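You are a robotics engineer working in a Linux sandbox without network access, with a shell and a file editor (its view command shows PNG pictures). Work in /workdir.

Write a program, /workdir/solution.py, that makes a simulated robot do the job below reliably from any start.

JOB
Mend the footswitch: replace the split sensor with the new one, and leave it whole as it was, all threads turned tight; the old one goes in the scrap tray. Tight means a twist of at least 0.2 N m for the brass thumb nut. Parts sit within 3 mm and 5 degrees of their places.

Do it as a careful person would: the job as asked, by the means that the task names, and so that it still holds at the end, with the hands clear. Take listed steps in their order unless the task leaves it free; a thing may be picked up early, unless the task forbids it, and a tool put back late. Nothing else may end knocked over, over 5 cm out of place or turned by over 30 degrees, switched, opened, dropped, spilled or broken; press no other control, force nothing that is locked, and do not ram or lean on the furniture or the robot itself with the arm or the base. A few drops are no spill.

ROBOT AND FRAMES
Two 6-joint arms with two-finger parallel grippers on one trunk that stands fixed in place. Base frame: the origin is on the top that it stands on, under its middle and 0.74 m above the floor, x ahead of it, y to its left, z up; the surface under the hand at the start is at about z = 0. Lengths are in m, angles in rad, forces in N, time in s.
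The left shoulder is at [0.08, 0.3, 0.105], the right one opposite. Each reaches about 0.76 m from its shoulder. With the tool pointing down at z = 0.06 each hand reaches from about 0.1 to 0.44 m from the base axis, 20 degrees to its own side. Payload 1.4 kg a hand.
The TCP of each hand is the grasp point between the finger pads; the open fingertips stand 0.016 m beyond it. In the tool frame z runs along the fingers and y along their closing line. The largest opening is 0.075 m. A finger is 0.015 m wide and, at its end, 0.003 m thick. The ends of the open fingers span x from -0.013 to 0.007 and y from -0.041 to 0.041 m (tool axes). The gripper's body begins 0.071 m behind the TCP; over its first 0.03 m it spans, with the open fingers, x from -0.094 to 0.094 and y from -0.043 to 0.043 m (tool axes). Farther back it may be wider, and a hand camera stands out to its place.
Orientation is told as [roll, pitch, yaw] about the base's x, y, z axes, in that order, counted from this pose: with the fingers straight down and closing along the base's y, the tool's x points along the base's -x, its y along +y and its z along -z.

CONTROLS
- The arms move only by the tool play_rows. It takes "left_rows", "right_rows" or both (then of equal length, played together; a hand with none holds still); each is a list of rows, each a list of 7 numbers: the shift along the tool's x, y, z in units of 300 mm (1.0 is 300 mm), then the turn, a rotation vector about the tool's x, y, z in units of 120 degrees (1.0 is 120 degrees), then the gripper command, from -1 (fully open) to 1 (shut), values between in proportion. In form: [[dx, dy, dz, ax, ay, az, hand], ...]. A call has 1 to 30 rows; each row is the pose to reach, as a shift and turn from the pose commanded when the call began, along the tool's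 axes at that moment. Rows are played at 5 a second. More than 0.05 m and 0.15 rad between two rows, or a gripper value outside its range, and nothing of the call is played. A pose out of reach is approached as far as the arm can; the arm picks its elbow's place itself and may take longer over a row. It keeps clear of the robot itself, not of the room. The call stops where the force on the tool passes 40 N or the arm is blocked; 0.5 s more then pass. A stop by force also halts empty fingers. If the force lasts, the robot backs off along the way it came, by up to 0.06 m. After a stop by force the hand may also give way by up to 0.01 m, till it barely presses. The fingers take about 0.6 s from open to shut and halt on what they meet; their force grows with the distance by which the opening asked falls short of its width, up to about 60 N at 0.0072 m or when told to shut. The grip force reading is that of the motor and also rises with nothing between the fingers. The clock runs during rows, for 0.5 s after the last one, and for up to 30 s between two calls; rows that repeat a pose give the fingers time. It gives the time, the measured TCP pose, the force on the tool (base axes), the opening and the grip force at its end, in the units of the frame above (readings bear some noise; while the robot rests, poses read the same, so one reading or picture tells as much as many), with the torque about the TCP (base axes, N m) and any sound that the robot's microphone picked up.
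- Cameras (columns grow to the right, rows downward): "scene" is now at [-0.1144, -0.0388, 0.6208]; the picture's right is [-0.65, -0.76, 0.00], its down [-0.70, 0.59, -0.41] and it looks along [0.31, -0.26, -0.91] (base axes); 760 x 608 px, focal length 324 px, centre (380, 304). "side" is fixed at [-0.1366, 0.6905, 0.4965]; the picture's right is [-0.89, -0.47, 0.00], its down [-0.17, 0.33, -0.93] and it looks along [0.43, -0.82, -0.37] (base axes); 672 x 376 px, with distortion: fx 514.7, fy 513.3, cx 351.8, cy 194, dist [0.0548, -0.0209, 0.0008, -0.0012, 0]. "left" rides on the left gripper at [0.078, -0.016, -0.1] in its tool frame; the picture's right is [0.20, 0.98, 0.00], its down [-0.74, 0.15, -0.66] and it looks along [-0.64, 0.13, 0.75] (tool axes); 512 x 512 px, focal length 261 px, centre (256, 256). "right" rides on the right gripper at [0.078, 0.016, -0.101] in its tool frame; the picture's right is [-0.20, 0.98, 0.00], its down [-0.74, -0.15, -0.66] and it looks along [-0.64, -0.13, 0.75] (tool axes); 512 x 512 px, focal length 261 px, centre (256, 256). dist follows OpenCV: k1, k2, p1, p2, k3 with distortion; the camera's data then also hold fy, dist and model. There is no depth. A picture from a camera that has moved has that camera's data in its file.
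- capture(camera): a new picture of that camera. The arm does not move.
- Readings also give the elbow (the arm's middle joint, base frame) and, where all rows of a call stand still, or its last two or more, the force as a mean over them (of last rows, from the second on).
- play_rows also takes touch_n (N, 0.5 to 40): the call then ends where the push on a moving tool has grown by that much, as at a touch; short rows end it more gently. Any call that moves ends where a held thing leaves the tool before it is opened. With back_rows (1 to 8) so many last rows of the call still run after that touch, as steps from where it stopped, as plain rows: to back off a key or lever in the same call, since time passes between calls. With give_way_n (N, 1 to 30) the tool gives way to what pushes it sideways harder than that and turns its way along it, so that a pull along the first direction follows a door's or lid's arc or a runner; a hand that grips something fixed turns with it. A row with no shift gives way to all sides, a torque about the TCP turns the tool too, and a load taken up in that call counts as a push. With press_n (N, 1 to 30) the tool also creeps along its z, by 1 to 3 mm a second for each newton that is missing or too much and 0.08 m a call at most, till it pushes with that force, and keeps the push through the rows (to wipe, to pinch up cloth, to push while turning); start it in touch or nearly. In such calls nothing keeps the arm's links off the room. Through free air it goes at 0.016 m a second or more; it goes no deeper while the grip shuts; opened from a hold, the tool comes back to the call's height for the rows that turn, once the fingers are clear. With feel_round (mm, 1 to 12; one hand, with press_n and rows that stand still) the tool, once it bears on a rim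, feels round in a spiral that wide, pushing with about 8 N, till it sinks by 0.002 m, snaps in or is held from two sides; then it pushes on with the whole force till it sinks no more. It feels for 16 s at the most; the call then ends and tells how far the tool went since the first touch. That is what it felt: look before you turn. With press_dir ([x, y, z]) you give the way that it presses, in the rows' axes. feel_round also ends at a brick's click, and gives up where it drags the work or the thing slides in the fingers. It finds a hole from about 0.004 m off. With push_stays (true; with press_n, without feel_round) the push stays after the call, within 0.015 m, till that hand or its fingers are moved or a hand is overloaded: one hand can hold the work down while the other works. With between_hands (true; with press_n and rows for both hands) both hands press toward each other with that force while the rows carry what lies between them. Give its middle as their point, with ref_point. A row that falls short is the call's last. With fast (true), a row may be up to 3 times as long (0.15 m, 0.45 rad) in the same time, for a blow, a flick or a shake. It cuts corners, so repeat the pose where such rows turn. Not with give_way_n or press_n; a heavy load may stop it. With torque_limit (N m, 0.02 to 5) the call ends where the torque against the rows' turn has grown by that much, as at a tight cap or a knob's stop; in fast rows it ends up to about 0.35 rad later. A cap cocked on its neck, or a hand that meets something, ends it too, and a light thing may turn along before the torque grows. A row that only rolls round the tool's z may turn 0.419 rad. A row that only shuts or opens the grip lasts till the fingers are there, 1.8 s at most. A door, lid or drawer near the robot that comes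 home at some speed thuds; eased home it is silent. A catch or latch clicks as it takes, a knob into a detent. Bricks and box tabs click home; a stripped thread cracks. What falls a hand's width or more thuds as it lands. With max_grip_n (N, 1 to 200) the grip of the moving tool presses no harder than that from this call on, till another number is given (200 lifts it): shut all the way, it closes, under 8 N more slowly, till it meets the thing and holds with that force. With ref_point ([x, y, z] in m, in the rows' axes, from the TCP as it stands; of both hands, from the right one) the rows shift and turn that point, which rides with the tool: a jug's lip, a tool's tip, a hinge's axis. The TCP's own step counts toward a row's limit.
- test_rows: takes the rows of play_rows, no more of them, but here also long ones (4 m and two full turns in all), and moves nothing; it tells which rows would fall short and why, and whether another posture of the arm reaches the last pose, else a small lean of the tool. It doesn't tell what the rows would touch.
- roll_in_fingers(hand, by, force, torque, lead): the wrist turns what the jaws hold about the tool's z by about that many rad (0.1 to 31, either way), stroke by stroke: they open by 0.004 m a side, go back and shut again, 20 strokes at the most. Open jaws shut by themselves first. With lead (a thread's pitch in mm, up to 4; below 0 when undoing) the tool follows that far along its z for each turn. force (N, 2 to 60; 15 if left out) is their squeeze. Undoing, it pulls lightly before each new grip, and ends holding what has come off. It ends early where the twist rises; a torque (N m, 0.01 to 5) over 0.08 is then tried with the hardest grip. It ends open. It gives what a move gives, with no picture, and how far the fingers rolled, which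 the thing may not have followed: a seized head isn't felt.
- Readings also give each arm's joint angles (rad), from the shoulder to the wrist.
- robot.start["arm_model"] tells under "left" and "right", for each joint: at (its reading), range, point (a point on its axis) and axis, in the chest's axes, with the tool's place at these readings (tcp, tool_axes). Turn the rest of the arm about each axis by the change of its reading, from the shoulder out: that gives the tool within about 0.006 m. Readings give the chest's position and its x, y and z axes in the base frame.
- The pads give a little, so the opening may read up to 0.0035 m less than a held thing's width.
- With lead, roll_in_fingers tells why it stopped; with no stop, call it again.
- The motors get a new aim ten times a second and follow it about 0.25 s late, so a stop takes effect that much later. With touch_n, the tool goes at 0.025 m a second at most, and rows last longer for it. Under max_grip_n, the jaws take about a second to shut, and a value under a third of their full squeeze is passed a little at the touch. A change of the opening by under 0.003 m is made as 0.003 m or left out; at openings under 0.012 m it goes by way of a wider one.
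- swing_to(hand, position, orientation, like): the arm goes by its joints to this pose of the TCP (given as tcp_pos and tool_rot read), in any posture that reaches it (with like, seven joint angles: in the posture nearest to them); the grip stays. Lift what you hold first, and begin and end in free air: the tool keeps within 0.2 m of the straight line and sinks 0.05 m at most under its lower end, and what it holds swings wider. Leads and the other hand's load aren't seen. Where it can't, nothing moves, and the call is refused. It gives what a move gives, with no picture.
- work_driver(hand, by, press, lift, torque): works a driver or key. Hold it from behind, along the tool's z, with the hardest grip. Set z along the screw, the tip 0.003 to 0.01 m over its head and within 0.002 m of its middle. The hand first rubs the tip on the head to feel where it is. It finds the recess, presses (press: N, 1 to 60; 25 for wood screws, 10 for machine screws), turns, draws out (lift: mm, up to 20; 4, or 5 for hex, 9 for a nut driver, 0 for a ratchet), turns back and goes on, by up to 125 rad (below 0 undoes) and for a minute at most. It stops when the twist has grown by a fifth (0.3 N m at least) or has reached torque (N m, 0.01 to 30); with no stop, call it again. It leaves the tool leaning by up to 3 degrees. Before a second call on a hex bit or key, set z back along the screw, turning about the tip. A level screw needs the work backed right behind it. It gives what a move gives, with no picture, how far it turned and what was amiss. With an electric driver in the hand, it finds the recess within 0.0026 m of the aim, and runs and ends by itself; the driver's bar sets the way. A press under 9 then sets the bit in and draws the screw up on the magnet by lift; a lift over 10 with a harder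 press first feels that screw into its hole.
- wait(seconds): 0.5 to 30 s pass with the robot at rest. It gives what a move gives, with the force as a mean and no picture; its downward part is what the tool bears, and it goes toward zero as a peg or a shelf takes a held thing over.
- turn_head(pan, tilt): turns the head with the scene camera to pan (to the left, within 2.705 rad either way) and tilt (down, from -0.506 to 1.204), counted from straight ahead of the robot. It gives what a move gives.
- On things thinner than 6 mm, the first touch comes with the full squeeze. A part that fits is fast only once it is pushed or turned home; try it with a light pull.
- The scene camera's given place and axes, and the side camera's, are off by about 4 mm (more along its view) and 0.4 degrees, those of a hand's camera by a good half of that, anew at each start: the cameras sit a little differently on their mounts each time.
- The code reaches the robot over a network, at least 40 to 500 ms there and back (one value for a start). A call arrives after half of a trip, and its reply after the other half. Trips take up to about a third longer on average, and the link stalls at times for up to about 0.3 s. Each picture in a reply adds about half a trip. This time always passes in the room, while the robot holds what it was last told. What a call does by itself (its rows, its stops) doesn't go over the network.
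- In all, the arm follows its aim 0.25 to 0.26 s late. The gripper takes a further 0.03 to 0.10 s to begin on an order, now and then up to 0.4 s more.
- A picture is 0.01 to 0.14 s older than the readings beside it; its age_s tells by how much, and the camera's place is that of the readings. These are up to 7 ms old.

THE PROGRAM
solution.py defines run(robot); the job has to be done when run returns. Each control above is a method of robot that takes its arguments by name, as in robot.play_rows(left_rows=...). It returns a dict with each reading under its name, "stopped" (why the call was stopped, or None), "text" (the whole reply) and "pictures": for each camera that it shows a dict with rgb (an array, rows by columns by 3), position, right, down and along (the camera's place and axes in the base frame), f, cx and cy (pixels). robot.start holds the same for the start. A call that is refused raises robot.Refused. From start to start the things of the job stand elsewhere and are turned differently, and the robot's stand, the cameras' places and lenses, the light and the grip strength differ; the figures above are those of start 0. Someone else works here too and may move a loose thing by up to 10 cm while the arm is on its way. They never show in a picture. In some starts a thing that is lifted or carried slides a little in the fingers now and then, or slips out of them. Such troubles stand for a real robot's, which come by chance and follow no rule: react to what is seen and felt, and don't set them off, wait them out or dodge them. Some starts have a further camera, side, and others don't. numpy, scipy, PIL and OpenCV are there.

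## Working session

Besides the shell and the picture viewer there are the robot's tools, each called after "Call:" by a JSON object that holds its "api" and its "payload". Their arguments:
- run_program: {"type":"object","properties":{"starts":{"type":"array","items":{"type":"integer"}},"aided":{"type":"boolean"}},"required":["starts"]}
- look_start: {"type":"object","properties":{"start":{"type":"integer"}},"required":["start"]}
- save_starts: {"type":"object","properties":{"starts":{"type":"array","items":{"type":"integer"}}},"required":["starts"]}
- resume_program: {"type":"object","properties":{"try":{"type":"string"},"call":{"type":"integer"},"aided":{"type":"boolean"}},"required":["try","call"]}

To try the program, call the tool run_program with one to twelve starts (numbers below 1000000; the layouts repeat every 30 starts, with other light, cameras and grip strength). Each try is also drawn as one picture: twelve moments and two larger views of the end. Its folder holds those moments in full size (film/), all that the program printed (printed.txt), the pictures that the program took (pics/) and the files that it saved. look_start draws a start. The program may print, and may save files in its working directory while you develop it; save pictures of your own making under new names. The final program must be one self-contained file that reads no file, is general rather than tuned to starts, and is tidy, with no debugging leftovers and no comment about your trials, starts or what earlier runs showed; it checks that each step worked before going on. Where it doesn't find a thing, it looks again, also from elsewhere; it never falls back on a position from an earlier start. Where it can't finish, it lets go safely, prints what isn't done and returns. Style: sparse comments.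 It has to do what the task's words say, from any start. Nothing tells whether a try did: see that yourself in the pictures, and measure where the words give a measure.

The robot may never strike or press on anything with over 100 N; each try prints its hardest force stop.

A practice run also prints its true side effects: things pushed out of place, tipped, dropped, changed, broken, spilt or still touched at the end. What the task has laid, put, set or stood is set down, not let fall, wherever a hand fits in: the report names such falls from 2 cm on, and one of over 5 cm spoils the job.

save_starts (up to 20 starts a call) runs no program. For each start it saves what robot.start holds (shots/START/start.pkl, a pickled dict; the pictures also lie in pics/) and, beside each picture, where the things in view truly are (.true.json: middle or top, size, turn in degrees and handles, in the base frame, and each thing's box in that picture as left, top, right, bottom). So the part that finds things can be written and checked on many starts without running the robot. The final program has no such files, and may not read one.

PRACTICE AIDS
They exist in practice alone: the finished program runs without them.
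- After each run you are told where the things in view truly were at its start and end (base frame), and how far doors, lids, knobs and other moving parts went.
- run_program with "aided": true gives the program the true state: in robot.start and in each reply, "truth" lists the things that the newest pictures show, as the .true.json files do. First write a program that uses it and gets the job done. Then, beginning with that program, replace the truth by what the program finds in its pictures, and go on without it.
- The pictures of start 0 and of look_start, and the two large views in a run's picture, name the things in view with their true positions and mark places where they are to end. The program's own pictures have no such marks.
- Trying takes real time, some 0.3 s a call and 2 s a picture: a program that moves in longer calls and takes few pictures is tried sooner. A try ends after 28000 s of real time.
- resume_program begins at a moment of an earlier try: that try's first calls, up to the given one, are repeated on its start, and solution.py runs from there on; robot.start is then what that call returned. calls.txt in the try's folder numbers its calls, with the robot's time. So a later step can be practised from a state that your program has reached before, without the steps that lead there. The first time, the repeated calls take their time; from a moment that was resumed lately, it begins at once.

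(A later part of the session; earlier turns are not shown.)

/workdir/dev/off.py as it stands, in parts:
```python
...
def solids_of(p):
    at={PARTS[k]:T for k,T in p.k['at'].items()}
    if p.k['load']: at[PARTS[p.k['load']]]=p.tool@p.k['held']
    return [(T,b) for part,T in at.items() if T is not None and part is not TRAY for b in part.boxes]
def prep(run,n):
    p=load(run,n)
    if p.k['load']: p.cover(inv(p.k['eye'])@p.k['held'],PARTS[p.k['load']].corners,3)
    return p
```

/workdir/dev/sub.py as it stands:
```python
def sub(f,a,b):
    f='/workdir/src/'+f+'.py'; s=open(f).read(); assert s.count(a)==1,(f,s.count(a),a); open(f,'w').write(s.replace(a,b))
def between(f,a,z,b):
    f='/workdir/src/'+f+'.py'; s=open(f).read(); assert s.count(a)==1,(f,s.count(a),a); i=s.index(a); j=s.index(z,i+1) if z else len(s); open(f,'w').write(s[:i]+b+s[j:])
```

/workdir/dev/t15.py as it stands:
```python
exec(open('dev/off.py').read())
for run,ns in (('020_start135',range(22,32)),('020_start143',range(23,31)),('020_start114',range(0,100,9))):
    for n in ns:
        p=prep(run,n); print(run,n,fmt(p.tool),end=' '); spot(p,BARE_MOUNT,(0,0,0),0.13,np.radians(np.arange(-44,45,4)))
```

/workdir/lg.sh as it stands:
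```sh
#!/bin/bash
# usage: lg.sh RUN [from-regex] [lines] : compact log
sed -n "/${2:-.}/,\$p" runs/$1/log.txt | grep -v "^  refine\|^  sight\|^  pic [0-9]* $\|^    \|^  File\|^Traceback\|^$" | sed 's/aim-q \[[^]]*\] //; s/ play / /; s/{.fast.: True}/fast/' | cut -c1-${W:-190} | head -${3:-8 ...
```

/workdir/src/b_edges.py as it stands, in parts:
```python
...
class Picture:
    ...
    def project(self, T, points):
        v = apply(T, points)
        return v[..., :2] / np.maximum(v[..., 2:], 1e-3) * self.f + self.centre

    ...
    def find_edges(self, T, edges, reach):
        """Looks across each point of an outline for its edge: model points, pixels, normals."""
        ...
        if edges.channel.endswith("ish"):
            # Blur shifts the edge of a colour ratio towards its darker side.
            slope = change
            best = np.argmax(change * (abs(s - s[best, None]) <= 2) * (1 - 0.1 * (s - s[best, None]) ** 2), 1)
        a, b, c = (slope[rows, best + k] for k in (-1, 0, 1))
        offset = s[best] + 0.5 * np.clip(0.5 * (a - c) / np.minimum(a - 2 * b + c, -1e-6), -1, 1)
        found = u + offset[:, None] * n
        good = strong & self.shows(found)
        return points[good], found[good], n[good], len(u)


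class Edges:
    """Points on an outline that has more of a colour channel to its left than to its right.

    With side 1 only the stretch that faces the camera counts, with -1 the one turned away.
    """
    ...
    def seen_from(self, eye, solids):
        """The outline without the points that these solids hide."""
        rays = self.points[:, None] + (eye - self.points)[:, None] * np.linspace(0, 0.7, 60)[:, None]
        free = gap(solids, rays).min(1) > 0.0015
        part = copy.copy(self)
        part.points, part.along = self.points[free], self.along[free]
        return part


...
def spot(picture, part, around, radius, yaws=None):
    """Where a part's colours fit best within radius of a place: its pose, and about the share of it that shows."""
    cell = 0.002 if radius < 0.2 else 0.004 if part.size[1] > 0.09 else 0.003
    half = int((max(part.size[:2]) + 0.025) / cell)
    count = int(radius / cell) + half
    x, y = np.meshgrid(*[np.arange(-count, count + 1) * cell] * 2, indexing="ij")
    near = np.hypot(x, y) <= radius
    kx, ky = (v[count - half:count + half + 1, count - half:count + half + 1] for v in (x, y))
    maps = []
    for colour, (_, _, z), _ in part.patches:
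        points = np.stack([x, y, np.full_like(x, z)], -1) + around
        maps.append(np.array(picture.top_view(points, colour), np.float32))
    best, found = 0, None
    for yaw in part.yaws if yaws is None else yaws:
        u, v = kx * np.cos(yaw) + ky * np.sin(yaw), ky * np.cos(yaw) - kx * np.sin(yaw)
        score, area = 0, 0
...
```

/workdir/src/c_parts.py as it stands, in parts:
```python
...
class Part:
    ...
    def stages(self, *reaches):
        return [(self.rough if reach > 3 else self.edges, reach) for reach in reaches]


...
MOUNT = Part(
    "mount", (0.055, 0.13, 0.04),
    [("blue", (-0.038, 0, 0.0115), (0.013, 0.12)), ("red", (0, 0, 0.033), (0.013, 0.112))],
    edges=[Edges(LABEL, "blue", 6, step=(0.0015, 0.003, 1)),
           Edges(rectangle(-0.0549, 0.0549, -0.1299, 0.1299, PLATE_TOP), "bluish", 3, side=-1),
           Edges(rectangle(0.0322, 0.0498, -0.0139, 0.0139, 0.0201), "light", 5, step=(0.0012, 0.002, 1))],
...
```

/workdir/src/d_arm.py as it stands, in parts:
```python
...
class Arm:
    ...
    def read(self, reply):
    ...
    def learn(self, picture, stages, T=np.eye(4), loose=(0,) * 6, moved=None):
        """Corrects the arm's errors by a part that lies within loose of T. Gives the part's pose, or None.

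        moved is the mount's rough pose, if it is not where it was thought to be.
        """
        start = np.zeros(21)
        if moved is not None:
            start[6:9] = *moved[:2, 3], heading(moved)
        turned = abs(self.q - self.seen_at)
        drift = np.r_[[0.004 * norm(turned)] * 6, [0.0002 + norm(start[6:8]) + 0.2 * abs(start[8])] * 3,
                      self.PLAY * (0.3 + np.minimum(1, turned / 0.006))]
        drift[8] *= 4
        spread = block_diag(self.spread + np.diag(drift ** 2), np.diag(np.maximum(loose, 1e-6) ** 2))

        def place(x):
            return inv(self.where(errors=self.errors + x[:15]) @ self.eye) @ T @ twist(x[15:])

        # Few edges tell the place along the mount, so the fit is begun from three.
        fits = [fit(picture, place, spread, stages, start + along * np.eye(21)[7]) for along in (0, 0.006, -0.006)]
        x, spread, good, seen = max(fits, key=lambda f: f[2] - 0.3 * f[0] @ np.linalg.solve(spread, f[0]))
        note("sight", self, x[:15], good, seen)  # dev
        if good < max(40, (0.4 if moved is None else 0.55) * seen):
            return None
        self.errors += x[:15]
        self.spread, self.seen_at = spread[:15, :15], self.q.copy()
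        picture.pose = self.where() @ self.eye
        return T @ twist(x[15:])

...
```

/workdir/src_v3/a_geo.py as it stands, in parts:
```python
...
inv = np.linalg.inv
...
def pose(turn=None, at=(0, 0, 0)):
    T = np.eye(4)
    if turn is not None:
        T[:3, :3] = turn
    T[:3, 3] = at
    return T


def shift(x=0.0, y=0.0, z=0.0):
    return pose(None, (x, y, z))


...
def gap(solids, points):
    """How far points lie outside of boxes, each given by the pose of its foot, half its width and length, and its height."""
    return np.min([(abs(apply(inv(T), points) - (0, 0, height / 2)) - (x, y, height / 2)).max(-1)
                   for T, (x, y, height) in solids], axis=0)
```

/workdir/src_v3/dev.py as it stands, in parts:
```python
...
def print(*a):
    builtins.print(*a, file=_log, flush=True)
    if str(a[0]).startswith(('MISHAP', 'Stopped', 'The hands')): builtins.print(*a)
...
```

```bash
cd /workdir; cat > dev/t16.py <<'E'
exec(open('dev/off.py').read())
QUIET=True
import glob
rows=[]
for run in ('018_start103','018_start104','018_start107','018_start116','020_start114','020_start135','020_start143'):
    for f in sorted(glob.glob(f'runs/{run}/k[0-9]*.pkl')):
        n=int(f[-7:-4]); p=prep(run,n)
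        if not p.k['mounted']: continue
        S=solids_of(p); label,plate,box=[e.seen_from(p.pose[:3,3],S) for e in MOUNT.edges]
        out=[]
        for dy in (0,0.004,0.03):
            V=inv(p.pose)@shift(0,dy); g=s=0
            for e in (label,box):
                e=copy.copy(e); m=abs(e.along[:,0])>0.9; e.points,e.along=e.points[m],e.along[m]
                P,u,nn,seen=p.find_edges(V,e,2); g+=(abs(((p.project(V,P)-u)*nn).sum(1))<0.7).sum(); s+=seen
            out+=[g,s]
        rows.append((run[-3:],n,*out))
a=np.array([r[2:] for r in rows],float)
print(len(a),'seen pct',np.percentile(a[:,1],[0,2,10,50]),'good pct',np.percentile(a[:,0],[0,2,5,10,50]),'share',np.percentile(a[:,0]/np.maximum(a[:,1],1),[0,2,5,10,50]))
print('off 4',np.percentile(a[:,2],[50,90,99,100]),'off 30',np.percentile(a[:,4],[50,90,99,100]))
print([(r[0],r[1],int(r[2]),r[3]) for r in rows if r[2]<12 or r[2]<0.35*r[3]])
E
python3 dev/t16.py
```

```text
411 seen pct [ 1. 11. 17. 36.] good pct [ 0.  8. 11. 15. 31.] share [0.   0.5  0.58 0.71 0.93]
off 4 [ 0.   4.  10.9 13. ] off 30 [ 0.  1.  5. 11.]
[('104', 42, 4, 8), ('104', 64, 3, 11), ('104', 66, 11, 14), ('104', 67, 10, 12), ('104', 70, 8, 11), ('107', 38, 4, 20), ('107', 39, 0, 5), ('107', 64, 11, 16), ('116', 18, 10, 13), ('116', 67, 9, 9), ('116', 68, 10, 11), ('116', 69, 9, 11), ('116', 70, 11, 11), ('116', 71, 9, 12), ('116', 76, 0, 23), ('114', 41, 10, 10), ('114', 42, 1, 1), ('114', 63, 7, 8), ('114', 64, 8, 9), ('114', 65, 10, 11), ('114', 66, 10, 11), ('114', 67, 11, 11), ('114', 68, 8, 10)]
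```

```bash
cd /workdir; python3 - <<'E'
exec(open('/workdir/dev/sub.py').read())
sub('b_edges','''        free = gap(solids, rays).min(1) > 0.0015
        part = copy.copy(self)
        part.points, part.along = self.points[free], self.along[free]
        return part
''','''        return self.only(gap(solids, rays).min(1) > 0.0015)

    def only(self, chosen):
        part = copy.copy(self)
        part.points, part.along = self.points[chosen], self.along[chosen]
        return part
''')
sub('b_edges','''        return points[good], found[good], n[good], len(u)
''','''        return points[good], found[good], n[good], len(u)

    def matches(self, T, edges):
        """How many points of an outline lie on an edge."""
        points, pixels, normals, _ = self.find_edges(T, edges, 2)
        return (abs(((self.project(T, points) - pixels) * normals).sum(1)) < 0.7).sum()
''')
sub('b_edges','''    near = np.hypot(x, y) <= radius
''','''    near = (np.hypot(x, y) <= radius) * (1 - np.minimum(np.hypot(x, y), 0.1))
''')
sub('d_arm','''        if good < max(40, (0.4 if moved is None else 0.55) * seen):
''','''        across = sum(picture.matches(place(x), edges.only(abs(edges.along[:, 0]) > 0.9)) for edges in stages[-1][0])
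        if good < max(40, 0.4 * seen) or (moved is not None and (good < 0.55 * seen or across < 12)):
''')
E
sed -n '/^def spot/,$p' src/b_edges.py | tail -8; python3 dev/t15.py 2>&1 | grep "135 27\|143 28\|114 36\|114 63"; ./build.sh - -
```

```text
            weight = 1.2 * inside + 0.3 * ramp(outside, 0.012, -0.004) - 0.5 * around_it
            score = score + cv2.filter2D(shown, -1, weight) - cv2.filter2D(seen, -1, 0.5 * inside)
            area += inside.sum()
        k = np.unravel_index(np.argmax(score * near), score.shape)
        if score[k] / area > best:
            best, found = score[k] / area, level(x[k] + around[0], y[k] + around[1], around[2], yaw)
    note("  spot", part.name, found, round(best, 2))  # dev
    return found, best
020_start135 27 [-0.5 -0.1 90.5|-0.2 -0.1 89.8]   spot mount [-2.0 0.0 0.0|0.0 0.0 0.0] 0.34
020_start143 28 [-1.1 -0.3 89.9|-0.2 0.2 90.2]   spot mount [6.0 -8.0 0.0|0.0 0.0 4.0] 0.38
020_start114 36 [0.1 1.1 41.2|-0.2 0.2 -90.0]   spot mount [0.0 0.0 0.0|0.0 0.0 0.0] 0.37
020_start114 63 [-0.5 96.3 57.6|0.4 -0.2 140.8]   spot mount [0.0 -2.0 0.0|0.0 0.0 0.0] 0.33
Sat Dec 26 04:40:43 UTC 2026
```

Call:
{"api": "run_program", "payload": {"starts": [103,116,131,135,138,143,129,120,122,126], "aided": true}}

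```text
start 103: the program ran to its end; ended at 560 s after 302 calls; force stops 0; side effects: none; picture: runs/021_start103/film.png
truly, at the start (base frame, m): sensor middle [0.265, -0.051, 0.008], turned 92.0 degrees; red pressure bar middle [0.257, -0.29, 0.037], turned -90.0 degrees; brass thumb nut middle [0.257, -0.193, 0.039], turned -90.0 degrees; brass thumb nut middle [0.257, -0.387, 0.039], turned -90.0 degrees; split sensor middle [0.257, -0.29, 0.019], turned -90.0 degrees; scrap tray top [0.244, -0.577, 0.004], turned -112.0 degrees; yellow lead middle [0.344, 0.29, 0.003]; red lead middle [0.344, 0.36, 0.003]; green lead middle [0.344, 0.22, 0.003]; sensor mount middle [0.257, -0.29, 0.022], turned -90.0 degrees; teal t-shirt middle [0.53, -0.166, 0.046], its own corners (two of the hem, then the upper outer ends) [[0.629, -0.209, 0.002], [0.597, -0.19, 0.002], [0.627, -0.127, 0.031], [0.626, -0.14, 0.004]], the middle of its top edge [0.472, -0.145, 0.079], 13% lying open; yellow jack plug middle [0.217, 0.312, 0.007], turned -96.0 degrees; yellow jack plug middle [0.217, 0.268, 0.007], turned -114.0 degrees; red jack plug middle [0.217, 0.338, 0.007], turned -95.0 degrees; green jack plug middle [0.217, 0.242, 0.007], turned -111.0 degrees; red jack plug middle [0.217, 0.382, 0.007], turned -95.0 degrees
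truly, at the end (base frame, m): sensor middle [0.256, -0.29, 0.019], turned -90.0 degrees; red pressure bar middle [0.256, -0.291, 0.037], turned -90.0 degrees; brass thumb nut middle [0.256, -0.193, 0.039], turned -155.0 degrees; brass thumb nut middle [0.256, -0.387, 0.039], turned -170.0 degrees; split sensor middle [0.245, -0.575, 0.012], turned -110.0 degrees; scrap tray top [0.244, -0.577, 0.004], turned -112.0 degrees; yellow lead middle [0.344, 0.29, 0.003]; red lead middle [0.344, 0.36, 0.003]; sensor mount middle [0.256, -0.29, 0.022], turned -90.0 degrees; green lead middle [0.344, 0.22, 0.003]; yellow jack plug middle [0.217, 0.312, 0.007], turned -96.0 degrees; yellow jack plug middle [0.217, 0.268, 0.007], turned -114.0 degrees; red jack plug middle [0.217, 0.338, 0.007], turned -95.0 degrees; green jack plug middle [0.217, 0.242, 0.007], turned -111.0 degrees; red jack plug middle [0.217, 0.382, 0.007], turned -95.0 degrees; green jack plug middle [0.217, 0.198, 0.007], turned -101.0 degrees

start 116: the program ran to its end; ended at 591 s after 324 calls; force stops 0; side effects: none; picture: runs/021_start116/film.png
truly, at the start (base frame, m): sensor middle [0.188, 0.378, 0.008], turned -167.0 degrees; red pressure bar middle [0.207, 0.06, 0.037], turned -90.0 degrees; brass thumb nut middle [0.207, 0.157, 0.039], turned -90.0 degrees; brass thumb nut middle [0.207, -0.037, 0.039], turned -90.0 degrees; split sensor middle [0.207, 0.06, 0.019], turned -90.0 degrees; scrap tray top [0.199, -0.209, 0.004], turned -110.0 degrees; footswitch leaflet middle [0.491, -0.167, 0.133], turned -78.0 degrees; teal t-shirt middle [0.48, 0.184, 0.046], its own corners (two of the hem, then the upper outer ends) [[0.579, 0.141, 0.002], [0.547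, 0.16, 0.002], [0.577, 0.223, 0.031], [0.576, 0.21, 0.004]], the middle of its top edge [0.422, 0.205, 0.079], 13% lying open; scrap tray middle [0.199, -0.209, 0.014], turned -110.0 degrees; blue lead middle [0.294, -0.545, 0.003]; green lead middle [0.294, 0.57, 0.003]; sensor mount middle [0.207, 0.06, 0.022], turned -90.0 degrees; blue jack plug middle [0.167, -0.523, 0.007], turned 94.0 degrees; green jack plug middle [0.167, 0.548, 0.007], turned -101.0 degrees; blue jack plug middle [0.167, -0.567, 0.007], turned -94.0 degrees; yellow lead middle [0.294, 0.64, 0.003]
truly, at the end (base frame, m): sensor middle [0.207, 0.061, 0.019], turned 90.0 degrees; red pressure bar middle [0.206, 0.06, 0.037], turned -90.0 degrees; brass thumb nut middle [0.207, 0.157, 0.039], turned -56.0 degrees; brass thumb nut middle [0.207, -0.037, 0.039], turned -25.0 degrees; split sensor middle [0.199, -0.212, 0.012], turned -110.0 degrees; scrap tray top [0.198, -0.209, 0.004], turned -110.0 degrees; scrap tray middle [0.198, -0.209, 0.014], turned -110.0 degrees; blue lead middle [0.294, -0.545, 0.003]; blue jack plug middle [0.167, -0.523, 0.007], turned 94.0 degrees; green jack plug middle [0.167, 0.548, 0.007], turned -101.0 degrees; green lead middle [0.294, 0.57, 0.003]; blue jack plug middle [0.167, -0.567, 0.007], turned -94.0 degrees; green jack plug middle [0.167, 0.592, 0.007], turned -111.0 degrees; footswitch leaflet middle [0.491, -0.167, 0.133], turned -78.0 degrees; teal t-shirt middle [0.48, 0.184, 0.046], its own corners (two of the hem, then the upper outer ends) [[0.579, 0.141, 0.002], [0.547, 0.16, 0.002], [0.577, 0.223, 0.031], [0.576, 0.21, 0.004]], the middle of its top edge [0.422, 0.205, 0.079], 13% lying open; yellow jack plug middle [0.167, 0.618, 0.007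], turned -114.0 degrees

start 131: the program ran to its end; ended at 293 s after 114 calls; force stops 0; side effects: none; picture: runs/021_start131/film.png
truly, at the start (base frame, m): sensor middle [0.224, 0.315, 0.008], turned 4.0 degrees; red pressure bar middle [0.207, 0.06, 0.037], turned -90.0 degrees; brass thumb nut middle [0.207, 0.157, 0.039], turned -90.0 degrees; brass thumb nut middle [0.207, -0.037, 0.039], turned -90.0 degrees; split sensor middle [0.207, 0.06, 0.019], turned -90.0 degrees; scrap tray top [0.204, -0.206, 0.004], turned -97.0 degrees; teal t-shirt middle [0.48, 0.184, 0.046], its own corners (two of the hem, then the upper outer ends) [[0.579, 0.141, 0.002], [0.547, 0.16, 0.002], [0.577, 0.223, 0.031], [0.576, 0.21, 0.004]], the middle of its top edge [0.422, 0.205, 0.079], 13% lying open; scrap tray middle [0.204, -0.206, 0.014], turned -97.0 degrees; footswitch leaflet middle [0.423, -0.142, 0.133], turned -88.0 degrees; blue lead middle [0.294, -0.545, 0.003]; blue jack plug middle [0.167, -0.523, 0.007], turned 94.0 degrees; green lead middle [0.294, 0.57, 0.003]; blue jack plug middle [0.167, -0.567, 0.007], turned -94.0 degrees; sensor mount middle [0.207, 0.06, 0.022], turned -90.0 degrees; green jack plug middle [0.167, 0.548, 0.007], turned -101.0 degrees; empty drink can middle [0.002, -0.12, 0.058], turned -15.0 degrees
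truly, at the end (base frame, m): sensor middle [0.224, 0.315, 0.008], turned 4.0 degrees; red pressure bar middle [0.291, 0.102, 0.01], turned -90.0 degrees; brass thumb nut middle [0.242, 0.172, 0.018], turned 16.0 degrees; brass thumb nut middle [0.242, -0.048, 0.018], turned 77.0 degrees; split sensor middle [0.207, 0.056, 0.023], turned -90.0 degrees; scrap tray top [0.204, -0.206, 0.004], turned -97.0 degrees; sensor mount middle [0.207, 0.06, 0.022], turned -90.0 degrees; green lead middle [0.294, 0.57, 0.003]; empty drink can middle [0.002, -0.12, 0.058], turned -15.0 degrees; scrap tray middle [0.204, -0.206, 0.014], turned -97.0 degrees; footswitch leaflet middle [0.423, -0.142, 0.133], turned -88.0 degrees; yellow lead middle [0.294, 0.64, 0.003]; teal t-shirt middle [0.48, 0.184, 0.046], its own corners (two of the hem, then the upper outer ends) [[0.579, 0.141, 0.002], [0.547, 0.16, 0.002], [0.577, 0.223, 0.031], [0.576, 0.21, 0.004]], the middle of its top edge [0.422, 0.205, 0.079], 13% lying open
MISHAP the hand does not get over the scrap tray
Stopped: there is no free place for the split sensor. Not done: scrap the split sensor; fit the new sensor; put back the bar; put back and tighten the left nut; put back and tighten the right nut.
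The hands may not be clear: there is no free place for the split sensor.

start 135: the program ran to its end; ended at 572 s after 286 calls; force stops 0; side effects: none; picture: runs/021_start135/film.png
truly, at the start (base frame, m): sensor middle [0.214, 0.332, 0.008], turned -108.0 degrees; red pressure bar middle [0.207, 0.06, 0.037], turned -90.0 degrees; brass thumb nut middle [0.207, 0.157, 0.039], turned -90.0 degrees; brass thumb nut middle [0.207, -0.037, 0.039], turned -90.0 degrees; split sensor middle [0.207, 0.06, 0.019], turned -90.0 degrees; scrap tray top [0.202, -0.209, 0.004], turned -78.0 degrees; footswitch leaflet middle [0.494, -0.217, 0.133], turned -95.0 degrees; teal t-shirt middle [0.48, 0.184, 0.046], its own corners (two of the hem, then the upper outer ends) [[0.579, 0.141, 0.002], [0.547, 0.16, 0.002], [0.577, 0.223, 0.031], [0.576, 0.21, 0.004]], the middle of its top edge [0.422, 0.205, 0.079], 13% lying open; scrap tray middle [0.202, -0.209, 0.014], turned -78.0 degrees; green lead middle [0.294, 0.57, 0.003]; sensor mount middle [0.207, 0.06, 0.022], turned -90.0 degrees; green jack plug middle [0.167, 0.548, 0.007], turned -101.0 degrees; blue lead middle [0.294, -0.545, 0.003]; yellow lead middle [0.294, 0.64, 0.003]; blue jack plug middle [0.167, -0.523, 0.007], turned 94.0 degrees; green jack plug middle [0.167, 0.592, 0.007], turned -111.0 degrees
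truly, at the end (base frame, m): sensor middle [0.207, 0.061, 0.019], turned 90.0 degrees; red pressure bar middle [0.206, 0.061, 0.037], turned -90.0 degrees; brass thumb nut middle [0.206, 0.157, 0.039], turned 0.0 degrees; brass thumb nut middle [0.207, -0.037, 0.039], turned 147.0 degrees; split sensor middle [0.202, -0.209, 0.012], turned -78.0 degrees; scrap tray top [0.202, -0.209, 0.004], turned -78.0 degrees; scrap tray middle [0.202, -0.209, 0.014], turned -78.0 degrees; blue lead middle [0.294, -0.545, 0.003]; blue jack plug middle [0.167, -0.523, 0.007], turned 94.0 degrees; green lead middle [0.294, 0.57, 0.003]; blue jack plug middle [0.167, -0.567, 0.007], turned -94.0 degrees; footswitch leaflet middle [0.494, -0.217, 0.133], turned -95.0 degrees; green jack plug middle [0.167, 0.592, 0.007], turned -111.0 degrees; teal t-shirt middle [0.48, 0.184, 0.046], its own corners (two of the hem, then the upper outer ends) [[0.579, 0.141, 0.002], [0.547, 0.16, 0.002], [0.577, 0.223, 0.031], [0.576, 0.21, 0.004]], the middle of its top edge [0.422, 0.205, 0.079], 13% lying open; yellow jack plug middle [0.167, 0.618, 0.007], turned -114.0 degrees; sensor mount middle [0.206, 0.06, 0.022], turned -90.0 degrees

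start 138: the program ran to its end; ended at 282 s after 106 calls; force stops 0; side effects: none; picture: runs/021_start138/film.png
truly, at the start (base frame, m): sensor middle [0.249, 0.412, 0.008], turned 37.0 degrees; red pressure bar middle [0.207, 0.06, 0.037], turned -90.0 degrees; brass thumb nut middle [0.207, 0.157, 0.039], turned -90.0 degrees; brass thumb nut middle [0.207, -0.037, 0.039], turned -90.0 degrees; split sensor middle [0.207, 0.06, 0.019], turned -90.0 degrees; scrap tray top [0.204, -0.195, 0.004], turned -88.0 degrees; footswitch leaflet middle [0.433, -0.245, 0.133], turned -75.0 degrees; teal t-shirt middle [0.48, 0.184, 0.046], its own corners (two of the hem, then the upper outer ends) [[0.579, 0.141, 0.002], [0.547, 0.16, 0.002], [0.577, 0.223, 0.031], [0.576, 0.21, 0.004]], the middle of its top edge [0.422, 0.205, 0.079], 13% lying open; scrap tray middle [0.204, -0.195, 0.014], turned -88.0 degrees; blue lead middle [0.294, -0.545, 0.003]; blue jack plug middle [0.167, -0.523, 0.007], turned 94.0 degrees; green lead middle [0.294, 0.57, 0.003]; sensor mount middle [0.207, 0.06, 0.022], turned -90.0 degrees; blue jack plug middle [0.167, -0.567, 0.007], turned -94.0 degrees; empty drink can middle [0.002, -0.12, 0.058], turned -15.0 degrees; green jack plug middle [0.167, 0.548, 0.007], turned -101.0 degrees
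truly, at the end (base frame, m): sensor middle [0.249, 0.412, 0.008], turned 37.0 degrees; red pressure bar middle [0.206, 0.061, 0.037], turned -90.0 degrees; brass thumb nut middle [0.243, 0.172, 0.018], turned 24.0 degrees; brass thumb nut middle [0.207, -0.037, 0.045], turned -41.0 degrees; split sensor middle [0.206, 0.06, 0.019], turned -90.0 degrees; scrap tray top [0.204, -0.195, 0.004], turned -88.0 degrees; footswitch leaflet middle [0.433, -0.245, 0.133], turned -75.0 degrees; scrap tray middle [0.204, -0.195, 0.014], turned -88.0 degrees; green lead middle [0.294, 0.57, 0.003]; green jack plug middle [0.167, 0.548, 0.007], turned -101.0 degrees; blue lead middle [0.294, -0.545, 0.003]; green jack plug middle [0.167, 0.592, 0.007], turned -111.0 degrees; teal t-shirt middle [0.48, 0.184, 0.046], its own corners (two of the hem, then the upper outer ends) [[0.579, 0.141, 0.002], [0.547, 0.16, 0.002], [0.577, 0.223, 0.031], [0.576, 0.21, 0.004]], the middle of its top edge [0.422, 0.205, 0.079], 13% lying open; blue jack plug middle [0.167, -0.523, 0.007], turned 94.0 degrees; yellow jack plug middle [0.167, 0.618, 0.007], turned -114.0 degrees; yellow lead middle [0.294, 0.64, 0.003]
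MISHAP the left arm was stopped
MISHAP the left arm was stopped
MISHAP the left arm was stopped
MISHAP the left arm was stopped
MISHAP the left arm was stopped
MISHAP the left arm was stopped
MISHAP the left arm was stopped
MISHAP the left arm was stopped
Stopped: the left arm was stopped. Not done: take off the right nut; take off the bar; scrap the split sensor; fit the new sensor; put back the bar; put back and tighten the left nut; put back and tighten the right nut.

start 143: the program ran to its end; ended at 695 s after 324 calls; force stops 0; side effects: none; picture: runs/021_start143/film.png
truly, at the start (base frame, m): sensor middle [0.211, 0.354, 0.008], turned 16.0 degrees; red pressure bar middle [0.207, 0.06, 0.037], turned -90.0 degrees; brass thumb nut middle [0.207, 0.157, 0.039], turned -90.0 degrees; brass thumb nut middle [0.207, -0.037, 0.039], turned -90.0 degrees; split sensor middle [0.207, 0.06, 0.019], turned -90.0 degrees; scrap tray top [0.21, -0.224, 0.004], turned -78.0 degrees; footswitch leaflet middle [0.496, -0.238, 0.133], turned -91.0 degrees; teal t-shirt middle [0.48, 0.184, 0.046], its own corners (two of the hem, then the upper outer ends) [[0.579, 0.141, 0.002], [0.547, 0.16, 0.002], [0.577, 0.223, 0.031], [0.576, 0.21, 0.004]], the middle of its top edge [0.422, 0.205, 0.079], 13% lying open; scrap tray middle [0.21, -0.224, 0.014], turned -78.0 degrees; blue lead middle [0.294, -0.545, 0.003]; green lead middle [0.294, 0.57, 0.003]; sensor mount middle [0.207, 0.06, 0.022], turned -90.0 degrees; blue jack plug middle [0.167, -0.523, 0.007], turned 94.0 degrees; green jack plug middle [0.167, 0.548, 0.007], turned -101.0 degrees; blue jack plug middle [0.167, -0.567, 0.007], turned -94.0 degrees; yellow lead middle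 [0.294, 0.64, 0.003]
truly, at the end (base frame, m): sensor middle [0.206, 0.061, 0.019], turned -90.0 degrees; red pressure bar middle [0.206, 0.061, 0.037], turned -90.0 degrees; brass thumb nut middle [0.207, 0.157, 0.039], turned -137.0 degrees; brass thumb nut middle [0.206, -0.037, 0.039], turned 16.0 degrees; split sensor middle [0.211, -0.224, 0.012], turned 102.0 degrees; scrap tray top [0.21, -0.223, 0.004], turned -78.0 degrees; scrap tray middle [0.21, -0.223, 0.014], turned -78.0 degrees; blue lead middle [0.294, -0.545, 0.003]; blue jack plug middle [0.167, -0.523, 0.007], turned 94.0 degrees; green lead middle [0.294, 0.57, 0.003]; footswitch leaflet middle [0.496, -0.238, 0.133], turned -91.0 degrees; blue jack plug middle [0.167, -0.567, 0.007], turned -94.0 degrees; green jack plug middle [0.167, 0.592, 0.007], turned -111.0 degrees; yellow jack plug middle [0.167, 0.618, 0.007], turned -114.0 degrees; teal t-shirt middle [0.48, 0.184, 0.046], its own corners (two of the hem, then the upper outer ends) [[0.579, 0.141, 0.002], [0.547, 0.16, 0.002], [0.577, 0.223, 0.031], [0.576, 0.21, 0.004]], the middle of its top edge [0.422, 0.205, 0.079], 13% lying open; yellow jack plug middle [0.167, 0.662, 0.007], turned -96.0 degrees

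start 129: the program ran to its end; ended at 690 s after 334 calls; force stops 0; side effects: none; picture: runs/021_start129/film.png
truly, at the start (base frame, m): sensor middle [0.262, -0.104, 0.008], turned -94.0 degrees; red pressure bar middle [0.257, -0.34, 0.037], turned -90.0 degrees; brass thumb nut middle [0.257, -0.243, 0.039], turned -90.0 degrees; brass thumb nut middle [0.257, -0.437, 0.039], turned -90.0 degrees; split sensor middle [0.257, -0.34, 0.019], turned -90.0 degrees; scrap tray top [0.213, -0.596, 0.004], turned -80.0 degrees; red lead middle [0.344, 0.31, 0.003]; yellow lead middle [0.344, 0.24, 0.003]; teal t-shirt middle [0.53, -0.216, 0.046], its own corners (two of the hem, then the upper outer ends) [[0.629, -0.259, 0.002], [0.597, -0.24, 0.002], [0.627, -0.177, 0.031], [0.626, -0.19, 0.004]], the middle of its top edge [0.472, -0.195, 0.079], 13% lying open; green lead middle [0.344, 0.17, 0.003]; sensor mount middle [0.257, -0.34, 0.022], turned -90.0 degrees; red jack plug middle [0.217, 0.288, 0.007], turned -95.0 degrees; yellow jack plug middle [0.217, 0.262, 0.007], turned -96.0 degrees; red jack plug middle [0.217, 0.332, 0.007], turned -95.0 degrees; yellow jack plug middle [0.217, 0.218, 0.007], turned -114.0 degrees; green jack plug middle [0.217, 0.192, 0.007], turned -111.0 degrees
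truly, at the end (base frame, m): sensor middle [0.256, -0.339, 0.019], turned 90.0 degrees; red pressure bar middle [0.256, -0.339, 0.037], turned -90.0 degrees; brass thumb nut middle [0.256, -0.243, 0.039], turned 86.0 degrees; brass thumb nut middle [0.257, -0.437, 0.039], turned -157.0 degrees; split sensor middle [0.212, -0.598, 0.012], turned -78.0 degrees; scrap tray top [0.213, -0.596, 0.004], turned -80.0 degrees; sensor mount middle [0.256, -0.34, 0.022], turned -90.0 degrees; red lead middle [0.344, 0.31, 0.003]; yellow lead middle [0.344, 0.24, 0.003]; green lead middle [0.344, 0.17, 0.003]; red jack plug middle [0.217, 0.288, 0.007], turned -95.0 degrees; yellow jack plug middle [0.217, 0.262, 0.007], turned -96.0 degrees; red jack plug middle [0.217, 0.332, 0.007], turned -95.0 degrees; yellow jack plug middle [0.217, 0.218, 0.007], turned -114.0 degrees; green jack plug middle [0.217, 0.192, 0.007], turned -111.0 degrees; green jack plug middle [0.217, 0.148, 0.007], turned -101.0 degrees

start 120: the program ran to its end; ended at 697 s after 296 calls; force stops 0; side effects: none; picture: runs/021_start120/film.png
truly, at the start (base frame, m): sensor middle [0.256, 0.031, 0.008], turned 166.0 degrees; red pressure bar middle [0.257, -0.29, 0.037], turned -90.0 degrees; brass thumb nut middle [0.257, -0.193, 0.039], turned -90.0 degrees; brass thumb nut middle [0.257, -0.387, 0.039], turned -90.0 degrees; split sensor middle [0.257, -0.29, 0.019], turned -90.0 degrees; scrap tray top [0.225, -0.55, 0.004], turned -101.0 degrees; yellow lead middle [0.344, 0.29, 0.003]; red lead middle [0.344, 0.36, 0.003]; green lead middle [0.344, 0.22, 0.003]; sensor mount middle [0.257, -0.29, 0.022], turned -90.0 degrees; teal t-shirt middle [0.53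, -0.166, 0.046], its own corners (two of the hem, then the upper outer ends) [[0.629, -0.209, 0.002], [0.597, -0.19, 0.002], [0.627, -0.127, 0.031], [0.626, -0.14, 0.004]], the middle of its top edge [0.472, -0.145, 0.079], 13% lying open; yellow jack plug middle [0.217, 0.312, 0.007], turned -96.0 degrees; yellow jack plug middle [0.217, 0.268, 0.007], turned -114.0 degrees; red jack plug middle [0.217, 0.338, 0.007], turned -95.0 degrees; green jack plug middle [0.217, 0.242, 0.007], turned -111.0 degrees; red jack plug middle [0.217, 0.382, 0.007], turned -95.0 degrees
truly, at the end (base frame, m): sensor middle [0.256, -0.29, 0.019], turned 90.0 degrees; red pressure bar middle [0.256, -0.29, 0.037], turned -90.0 degrees; brass thumb nut middle [0.257, -0.193, 0.039], turned -160.0 degrees; brass thumb nut middle [0.256, -0.387, 0.039], turned -143.0 degrees; split sensor middle [0.224, -0.546, 0.012], turned -98.0 degrees; scrap tray top [0.225, -0.55, 0.004], turned -101.0 degrees; yellow lead middle [0.344, 0.29, 0.003]; sensor mount middle [0.256, -0.29, 0.022], turned -90.0 degrees; red lead middle [0.344, 0.36, 0.003]; green lead middle [0.344, 0.22, 0.003]; yellow jack plug middle [0.217, 0.312, 0.007], turned -96.0 degrees; yellow jack plug middle [0.217, 0.268, 0.007], turned -114.0 degrees; red jack plug middle [0.217, 0.338, 0.007], turned -95.0 degrees; green jack plug middle [0.217, 0.242, 0.007], turned -111.0 degrees; scrap tray middle [0.225, -0.55, 0.014], turned -101.0 degrees; red jack plug middle [0.217, 0.382, 0.007], turned -95.0 degrees

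start 122: the program ran to its end; ended at 580 s after 298 calls; force stops 0; side effects: none; picture: runs/021_start122/film.png
truly, at the start (base frame, m): sensor middle [0.241, -0.002, 0.008], turned -120.0 degrees; red pressure bar middle [0.257, -0.29, 0.037], turned -90.0 degrees; brass thumb nut middle [0.257, -0.193, 0.039], turned -90.0 degrees; brass thumb nut middle [0.257, -0.387, 0.039], turned -90.0 degrees; split sensor middle [0.257, -0.29, 0.019], turned -90.0 degrees; scrap tray top [0.265, -0.565, 0.004], turned -85.0 degrees; yellow lead middle [0.344, 0.29, 0.003]; red lead middle [0.344, 0.36, 0.003]; green lead middle [0.344, 0.22, 0.003]; sensor mount middle [0.257, -0.29, 0.022], turned -90.0 degrees; teal t-shirt middle [0.53, -0.166, 0.046], its own corners (two of the hem, then the upper outer ends) [[0.629, -0.209, 0.002], [0.597, -0.19, 0.002], [0.627, -0.127, 0.031], [0.626, -0.14, 0.004]], the middle of its top edge [0.472, -0.145, 0.079], 13% lying open; yellow jack plug middle [0.217, 0.312, 0.007], turned -96.0 degrees; yellow jack plug middle [0.217, 0.268, 0.007], turned -114.0 degrees; red jack plug middle [0.217, 0.338, 0.007], turned -95.0 degrees; green jack plug middle [0.217, 0.242, 0.007], turned -111.0 degrees; red jack plug middle [0.217, 0.382, 0.007], turned -95.0 degrees
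truly, at the end (base frame, m): sensor middle [0.256, -0.289, 0.019], turned 90.0 degrees; red pressure bar middle [0.256, -0.29, 0.037], turned -90.0 degrees; brass thumb nut middle [0.256, -0.193, 0.039], turned -104.0 degrees; brass thumb nut middle [0.256, -0.387, 0.039], turned -131.0 degrees; split sensor middle [0.263, -0.57, 0.012], turned -86.0 degrees; scrap tray top [0.265, -0.565, 0.004], turned -85.0 degrees; yellow lead middle [0.344, 0.29, 0.003]; red lead middle [0.344, 0.36, 0.003]; sensor mount middle [0.256, -0.29, 0.022], turned -90.0 degrees; green lead middle [0.344, 0.22, 0.003]; yellow jack plug middle [0.217, 0.312, 0.007], turned -96.0 degrees; yellow jack plug middle [0.217, 0.268, 0.007], turned -114.0 degrees; red jack plug middle [0.217, 0.338, 0.007], turned -95.0 degrees; green jack plug middle [0.217, 0.242, 0.007], turned -111.0 degrees; red jack plug middle [0.217, 0.382, 0.007], turned -95.0 degrees; green jack plug middle [0.217, 0.198, 0.007], turned -101.0 degrees

start 126: the program ran to its end; ended at 655 s after 316 calls; force stops 0; side effects: none; picture: runs/021_start126/film.png
truly, at the start (base frame, m): sensor middle [0.246, 0.029, 0.008], turned -52.0 degrees; red pressure bar middle [0.257, -0.29, 0.037], turned -90.0 degrees; brass thumb nut middle [0.257, -0.193, 0.039], turned -90.0 degrees; brass thumb nut middle [0.257, -0.387, 0.039], turned -90.0 degrees; split sensor middle [0.257, -0.29, 0.019], turned -90.0 degrees; scrap tray top [0.246, -0.574, 0.004], turned -116.0 degrees; yellow lead middle [0.344, 0.29, 0.003]; red lead middle [0.344, 0.36, 0.003]; green lead middle [0.344, 0.22, 0.003]; sensor mount middle [0.257, -0.29, 0.022], turned -90.0 degrees; teal t-shirt middle [0.53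, -0.166, 0.046], its own corners (two of the hem, then the upper outer ends) [[0.629, -0.209, 0.002], [0.597, -0.19, 0.002], [0.627, -0.127, 0.031], [0.626, -0.14, 0.004]], the middle of its top edge [0.472, -0.145, 0.079], 13% lying open; yellow jack plug middle [0.217, 0.312, 0.007], turned -96.0 degrees; yellow jack plug middle [0.217, 0.268, 0.007], turned -114.0 degrees; red jack plug middle [0.217, 0.338, 0.007], turned -95.0 degrees; green jack plug middle [0.217, 0.242, 0.007], turned -111.0 degrees; red jack plug middle [0.217, 0.382, 0.007], turned -95.0 degrees
truly, at the end (base frame, m): sensor middle [0.256, -0.29, 0.019], turned 90.0 degrees; red pressure bar middle [0.256, -0.29, 0.037], turned -90.0 degrees; brass thumb nut middle [0.257, -0.193, 0.039], turned -102.0 degrees; brass thumb nut middle [0.256, -0.387, 0.039], turned -130.0 degrees; split sensor middle [0.239, -0.587, 0.012], turned -114.0 degrees; scrap tray top [0.246, -0.574, 0.004], turned -116.0 degrees; yellow lead middle [0.344, 0.29, 0.003]; red lead middle [0.344, 0.36, 0.003]; sensor mount middle [0.257, -0.29, 0.022], turned -90.0 degrees; green lead middle [0.344, 0.22, 0.003]; yellow jack plug middle [0.217, 0.312, 0.007], turned -96.0 degrees; yellow jack plug middle [0.217, 0.268, 0.007], turned -114.0 degrees; red jack plug middle [0.217, 0.338, 0.007], turned -95.0 degrees; green jack plug middle [0.217, 0.242, 0.007], turned -111.0 degrees; red jack plug middle [0.217, 0.382, 0.007], turned -95.0 degrees; green jack plug middle [0.217, 0.198, 0.007], turned -101.0 degrees
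MISHAP the left nut slipped out
MISHAP the right nut slipped out
```

```bash
cd /workdir; W=150 ./lg.sh 021_start131 "checkpoint baroff" 70 | tail -42 | cut -c1-130; echo ======; grep -B7 -m2 MISHAP runs/021_start138/log.txt | grep -v "sight\|refine\|\^\^" | cut -c1-420
```

```text
=== checkpoint baroff call 83 sim 245.8 real 426
  250s l 17  [36.6 305.5 124.0|0.0 0.0 18.1] w24.6 F [0.4, -0.1, -1.2] M 0.02 G 0.0  
  252s r 3  [57.4 -426.3 123.8|-0.2 0.2 -17.1] w74.9 F [0.3, 0.1, 0.0] M 0.06 G 0.1  
  255s r 13  [-25.0 -57.5 127.3|0.5 -0.0 67.5] w74.9 F [-1.3, -3.2, -2.0] M 0.01 G 0.2  
eye [ 1.94  0.04 -2.11 -0.52 -0.02  0.52] 115 146
  spot mount [-16.0 30.0 0.0|0.0 0.0 0.0] 0.33
  259s r 9  [-24.1 -55.1 97.5|0.2 0.1 119.4] w74.9 F [0.6, 2.3, 1.5] M -0.02 G 0.1  
  264s r 17  [-23.4 -54.7 98.9|-0.2 0.2 15.7] w74.9 F [1.4, 3.5, 0.9] M -0.02 G 0.0  
  269s r 12  [-2.0 -0.9 90.7|-0.1 0.0 90.1] w44.2 F [-0.8, -2.3, -1.1] M -0.04 G 0.0  
  spot split sensor [0.0 0.0 11.0|0.0 0.0 0.0] 0.68
  271s r 3  [1.2 -0.3 49.7|-0.2 -0.0 90.0] w44.2 F [0.5, 3.1, 1.5] M 0.01 G 0.2  
  spot split sensor [0.5 0.3 11.0|0.0 0.0 0.0] 0.59
  273s r 2  [-0.2 -0.3 31.3|-0.1 -0.4 90.2] w44.2 F [-0.4, 0.9, 1.0] M -0.02 G 0.0  
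  275s r 1  [-0.4 -1.2 29.2|0.0 0.2 90.2] w18.6 F [-1.3, -1.9, 0.3] M -0.02 G 29.2  
  held [-0.0 0.6 -0.8|-0.1 0.0 -0.0] 0.64 [0.5 0.2 11.2|0.1 -0.1 -179.8]
  276s r 2  [0.3 -0.9 36.2|-0.1 0.3 90.0] w18.6 F [0.3, 1.0, -1.6] M 0.07 G 29.4  
  278s r 5  [-0.0 -1.8 62.4|0.4 0.6 90.3] w18.6 F [0.1, 1.5, -0.2] M 0.04 G 29.4  
  pic 28 split sensor [0.206, 0.058, 0.051] yaw -90.0 tilt 1 z [0.042, 0.06]
  held [-0.1 0.6 -0.8|-0.1 0.0 -0.0] 0.64 [-0.4 -1.6 43.3|0.8 -0.6 -179.6]
MISHAP the hand does not get over the scrap tray
<run_path>.Mishap: the hand does not get over the scrap tray
  280s l 1  [37.2 306.1 124.0|-0.0 0.2 18.3] w37.4 F [0.0, -0.7, -2.0] M -0.03 G 0.0  
  281s r 1  [-0.3 -4.1 64.8|0.7 1.0 90.3] w18.6 F [-1.1, -0.7, -1.7] M 0.03 G 29.4  
  pic 29 split sensor [0.205, 0.057, 0.054] yaw -90.0 tilt 1 z [0.044, 0.063]
  held [-0.2 0.6 -0.9|-0.1 0.0 -0.0] 0.66 [-0.9 -3.3 46.2|1.0 -0.7 -179.7]
Stopped: there is no free place for the split sensor. Not done: scrap the split sensor; fit the new sensor; put back the bar; put 
  283s r 1  [-0.6 -4.7 64.9|0.7 1.2 90.3] w18.6 F [-1.1, -0.1, -1.7] M 0.0 G 29.4  
  pic 30 split sensor [0.205, 0.055, 0.054] yaw -90.0 tilt 1 z [0.044, 0.064]
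  held [-0.2 0.6 -0.9|-0.1 0.0 -0.1] 0.63 [-1.3 -4.3 46.4|1.3 -0.8 -179.6]
  285s l 1  [37.3 306.2 124.0|-0.0 0.1 18.3] w37.4 F [0.0, -0.1, -1.1] M 0.0 G 0.0  
  286s r 3  [-1.1 -4.2 37.2|0.6 0.9 90.4] w18.6 F [0.6, 0.3, 1.0] M 0.02 G 29.9  
  288s r 1  [-0.8 -3.9 35.8|0.6 0.8 90.4] w18.6 F [-0.8, -1.1, 3.2] M -0.05 G 29.0  
  289s r 1  [-0.6 -4.0 35.8|0.6 0.8 90.2] w32.6 F [-0.3, -0.7, 1.1] M 0.01 G 0.1  
  291s r 5  [-0.5 -3.6 76.8|0.7 1.5 90.3] w32.6 F [0.3, -1.1, -0.8] M -0.02 G 0.1  
  292s r 1  [-0.7 -3.9 78.1|0.6 1.3 90.4] w37.8 F [-0.3, 0.6, 0.0] M 0.01 G 0.0  
  293s r 3  [-0.2 -5.5 121.2|0.5 1.4 90.4] w37.8 F [-1.2, -4.2, -2.5] M 0.01 G 0.0  
The hands may not be clear: there is no free place for the split sensor.
======
  160s play l 29 {'fast': True} [-0.5 -96.1 53.0|-0.5 -0.0 174.9] aim-q [-7.  1.  4. -4. -3. -5.] w37.8 F [0.6, -2.3, 0.2] M 0.01 G 0.0  
  167s play l 29 {'fast': True} [-0.9 -95.7 52.2|-0.5 -0.4 174.9] aim-q [-5. -1.  2. -2. -1. -2.] w37.8 F [0.2, -1.3, 0.8] M 0.07 G 0.1  
  174s play l 29 {'fast': True} [0.9 -96.2 54.3|-0.6 0.1 174.9] aim-q [-5. -1.  6. -4.  0. -3.] w38.2 F [-0.3, -1.7, 0.7] M 0.0 G 0.1  
  181s play l 29 {'fast': True} [-2.0 -96.2 54.2|-0.5 -0.5 175.1] aim-q [-8. -2.  6. -6.  0. -9.] w37.4 F [-0.3, -0.8, 0.1] M 0.03 G 0.1  
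  188s play l 29 {'fast': True} [0.1 -95.8 55.6|-0.6 0.1 174.9] aim-q [-7.  0.  4. -4. -0. -5.] w38.5 F [-0.4, 0.0, -0.8] M 0.04 G 0.0  
  190s play l 29 {'fast': True} [2.2 -113.4 58.6|-1.0 -4.1 -70.8] aim-q [   99.  -227.   351.   -43.    16. -1894.] w21.6 F [-0.6, 1.4, -1.5] M -0.08 G 0.1 stopped in row 7 (left hand): the held thing left the tool; the commanded pose is now the measured one ['stopped in row 7 (left hand): the held thing left the tool; the commanded pose is now the measured one']
  191s play l 0 restart [2.2 -115.9 58.6|-1.1 -4.7 -70.7] aim-q [-1.  0.  1.  9.  3. -2.] w21.6 F [0.3, -0.2, 0.0] M -0.02 G 0.1  
MISHAP the left arm was stopped
--
  198s play l 3  [-1.7 -97.7 58.8|0.3 -0.3 175.0] aim-q [ 3. 11. 10. -9.  1.  6.] w37.4 F [0.1, -0.3, 1.3] M 0.02 G 0.1  
  pic 15 brass thumb nut [0.207, -0.037, 0.045] yaw -41.0 tilt 0 z [0.038, 0.052]
  206s play l 29 {'fast': True} [1.5 -96.7 56.3|-0.6 0.3 175.2] aim-q [-5. -2. 11. -7. -4. -8.] w37.4 F [-0.3, -0.4, 1.1] M 0.02 G 0.1  
  208s play l 29 {'fast': True} [3.6 -112.8 57.7|-0.7 -3.9 -70.4] aim-q [  102.  -230.   356.   -48.    11. -1897.] w21.6 F [-0.9, 0.2, 0.4] M -0.04 G 0.1 stopped in row 7 (left hand): the held thing left the tool; the commanded pose is now the measured one ['stopped in row 7 (left hand): the held thing left the tool; the commanded pose is now the measured one']
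  209s play l 0 restart [3.8 -115.8 57.7|-0.8 -4.6 -70.5] aim-q [-2.  0.  1. 11.  1. -0.] w21.6 F [0.0, -0.4, -0.2] M -0.02 G 0.1  
MISHAP the left arm was stopped
```

```bash
cd /workdir; grep -v "^  refine\|^  sight\|^    \|^  File\|^Traceback\|^$\|\^\^" runs/021_start126/log.txt | sed 's/aim-q \[[^]]*\] //; s/ play / /' | grep -B6 -A12 "^MISHAP" | cut -c1-260
```

```text
  380s r 1  [35.1 107.6 29.5|0.4 0.3 30.1] w25.9 F [-0.5, 1.0, 2.2] M 0.01 G 20.1  
  pic 58 
  held [0.1 0.6 -0.2|0.2 -0.0 0.0] 0.87 [35.1 109.0 10.2|0.0 -0.4 120.5]
  382s r 2  [35.7 108.0 35.8|0.3 0.4 30.7] w25.9 F [-0.1, 0.4, -0.9] M -0.02 G 19.9  
  384s r 5  [35.3 109.4 66.3|0.3 0.3 30.3] w22.8 F [0.9, -0.5, -1.3] M 0.01 G 0.1 stopped in row 5 (right hand): the held thing left the tool; the commanded pose is now the measured one ['stopped in row 5 (right hand): the held thing left the tool; the command
  385s r 0 restart [35.6 109.1 66.1|0.3 0.3 30.3] w22.8 F [-0.6, -0.1, 0.5] M 0.03 G 0.1  
MISHAP the left nut slipped out
rm)
<run_path>.Mishap: the left nut slipped out
  386s r 1  [35.7 109.0 66.1|0.3 0.3 30.3] w39.6 F [-0.2, -0.9, 1.2] M 0.01 G 0.1  
  388s r 2  [35.7 109.5 78.5|0.3 0.3 30.3] w39.6 F [-1.2, -1.2, -2.0] M 0.0 G 0.1  
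  389s r 1  [36.6 109.4 84.9|0.1 -0.1 30.3] w39.6 F [0.2, -0.8, -1.1] M -0.03 G 0.1  
  pic 59 
  spot left nut [40.0 107.4 10.2|0.0 0.0 0.0] 0.95
  391s r 3  [38.5 106.7 46.2|0.0 0.0 30.2] w39.6 F [1.5, 0.1, 1.0] M -0.01 G 0.1  
  pic 60 
  spot left nut [40.1 107.6 10.2|0.0 0.0 0.0] 0.96
  393s r 2  [38.5 107.1 30.7|-0.3 0.1 30.3] w39.6 F [-0.8, 0.6, 0.8] M -0.01 G 0.0  
  394s r 1  [38.3 106.9 30.3|-0.3 0.2 30.2] w25.2 F [0.0, 1.5, 3.5] M 0.03 G 13.8  
--
  502s r 1  [36.1 -109.7 29.9|0.0 0.3 -29.7] w25.9 F [0.1, 0.3, 1.1] M -0.03 G 21.6  
  pic 76 
  held [0.1 0.1 -0.7|0.3 -0.0 -0.0] 0.94 [36.3 -109.7 10.2|-0.0 -0.1 60.3]
  504s r 2  [36.1 -109.8 37.1|0.1 0.7 -29.9] w25.9 F [-0.1, -0.3, -1.5] M -0.01 G 21.1  
  506s r 5  [36.7 -109.1 65.1|-0.1 0.4 -29.7] w22.8 F [-1.5, -0.1, -2.0] M 0.0 G 0.0 stopped in row 5 (right hand): the held thing left the tool; the commanded pose is now the measured one ['stopped in row 5 (right hand): the held thing left the tool; the comm
  506s r 0 restart [36.9 -109.4 64.9|0.0 0.4 -29.6] w22.8 F [-0.7, -0.7, -0.5] M 0.0 G 0.1  
MISHAP the right nut slipped out
m)
<run_path>.Mishap: the right nut slipped out
  508s r 1  [36.9 -109.6 64.9|0.0 0.4 -29.8] w39.8 F [0.9, 0.9, 0.8] M 0.01 G 0.1  
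  509s r 2  [36.1 -109.0 79.7|0.0 0.7 -29.7] w39.8 F [-1.8, 0.2, -0.9] M 0.01 G 0.1  
  510s r 1  [36.8 -109.8 84.9|-0.2 0.1 -29.7] w39.8 F [2.2, -0.6, -0.4] M -0.02 G 0.1  
  pic 77 
  spot right nut [38.8 -107.5 10.2|0.0 0.0 0.0] 0.93
  512s r 3  [37.7 -105.7 45.7|0.1 0.4 -29.6] w39.8 F [0.5, -0.5, 0.6] M -0.03 G 0.0  
  pic 78 
  spot right nut [39.7 -109.2 10.2|0.0 0.0 0.0] 0.95
  514s r 2  [37.1 -108.1 30.1|-0.1 0.2 -29.7] w39.8 F [-0.4, 0.1, 1.7] M 0.01 G 0.2  
  516s r 1  [36.8 -107.9 29.9|-0.1 0.2 -29.7] w25.2 F [1.0, -0.6, 0.5] M -0.01 G 14.5  
```

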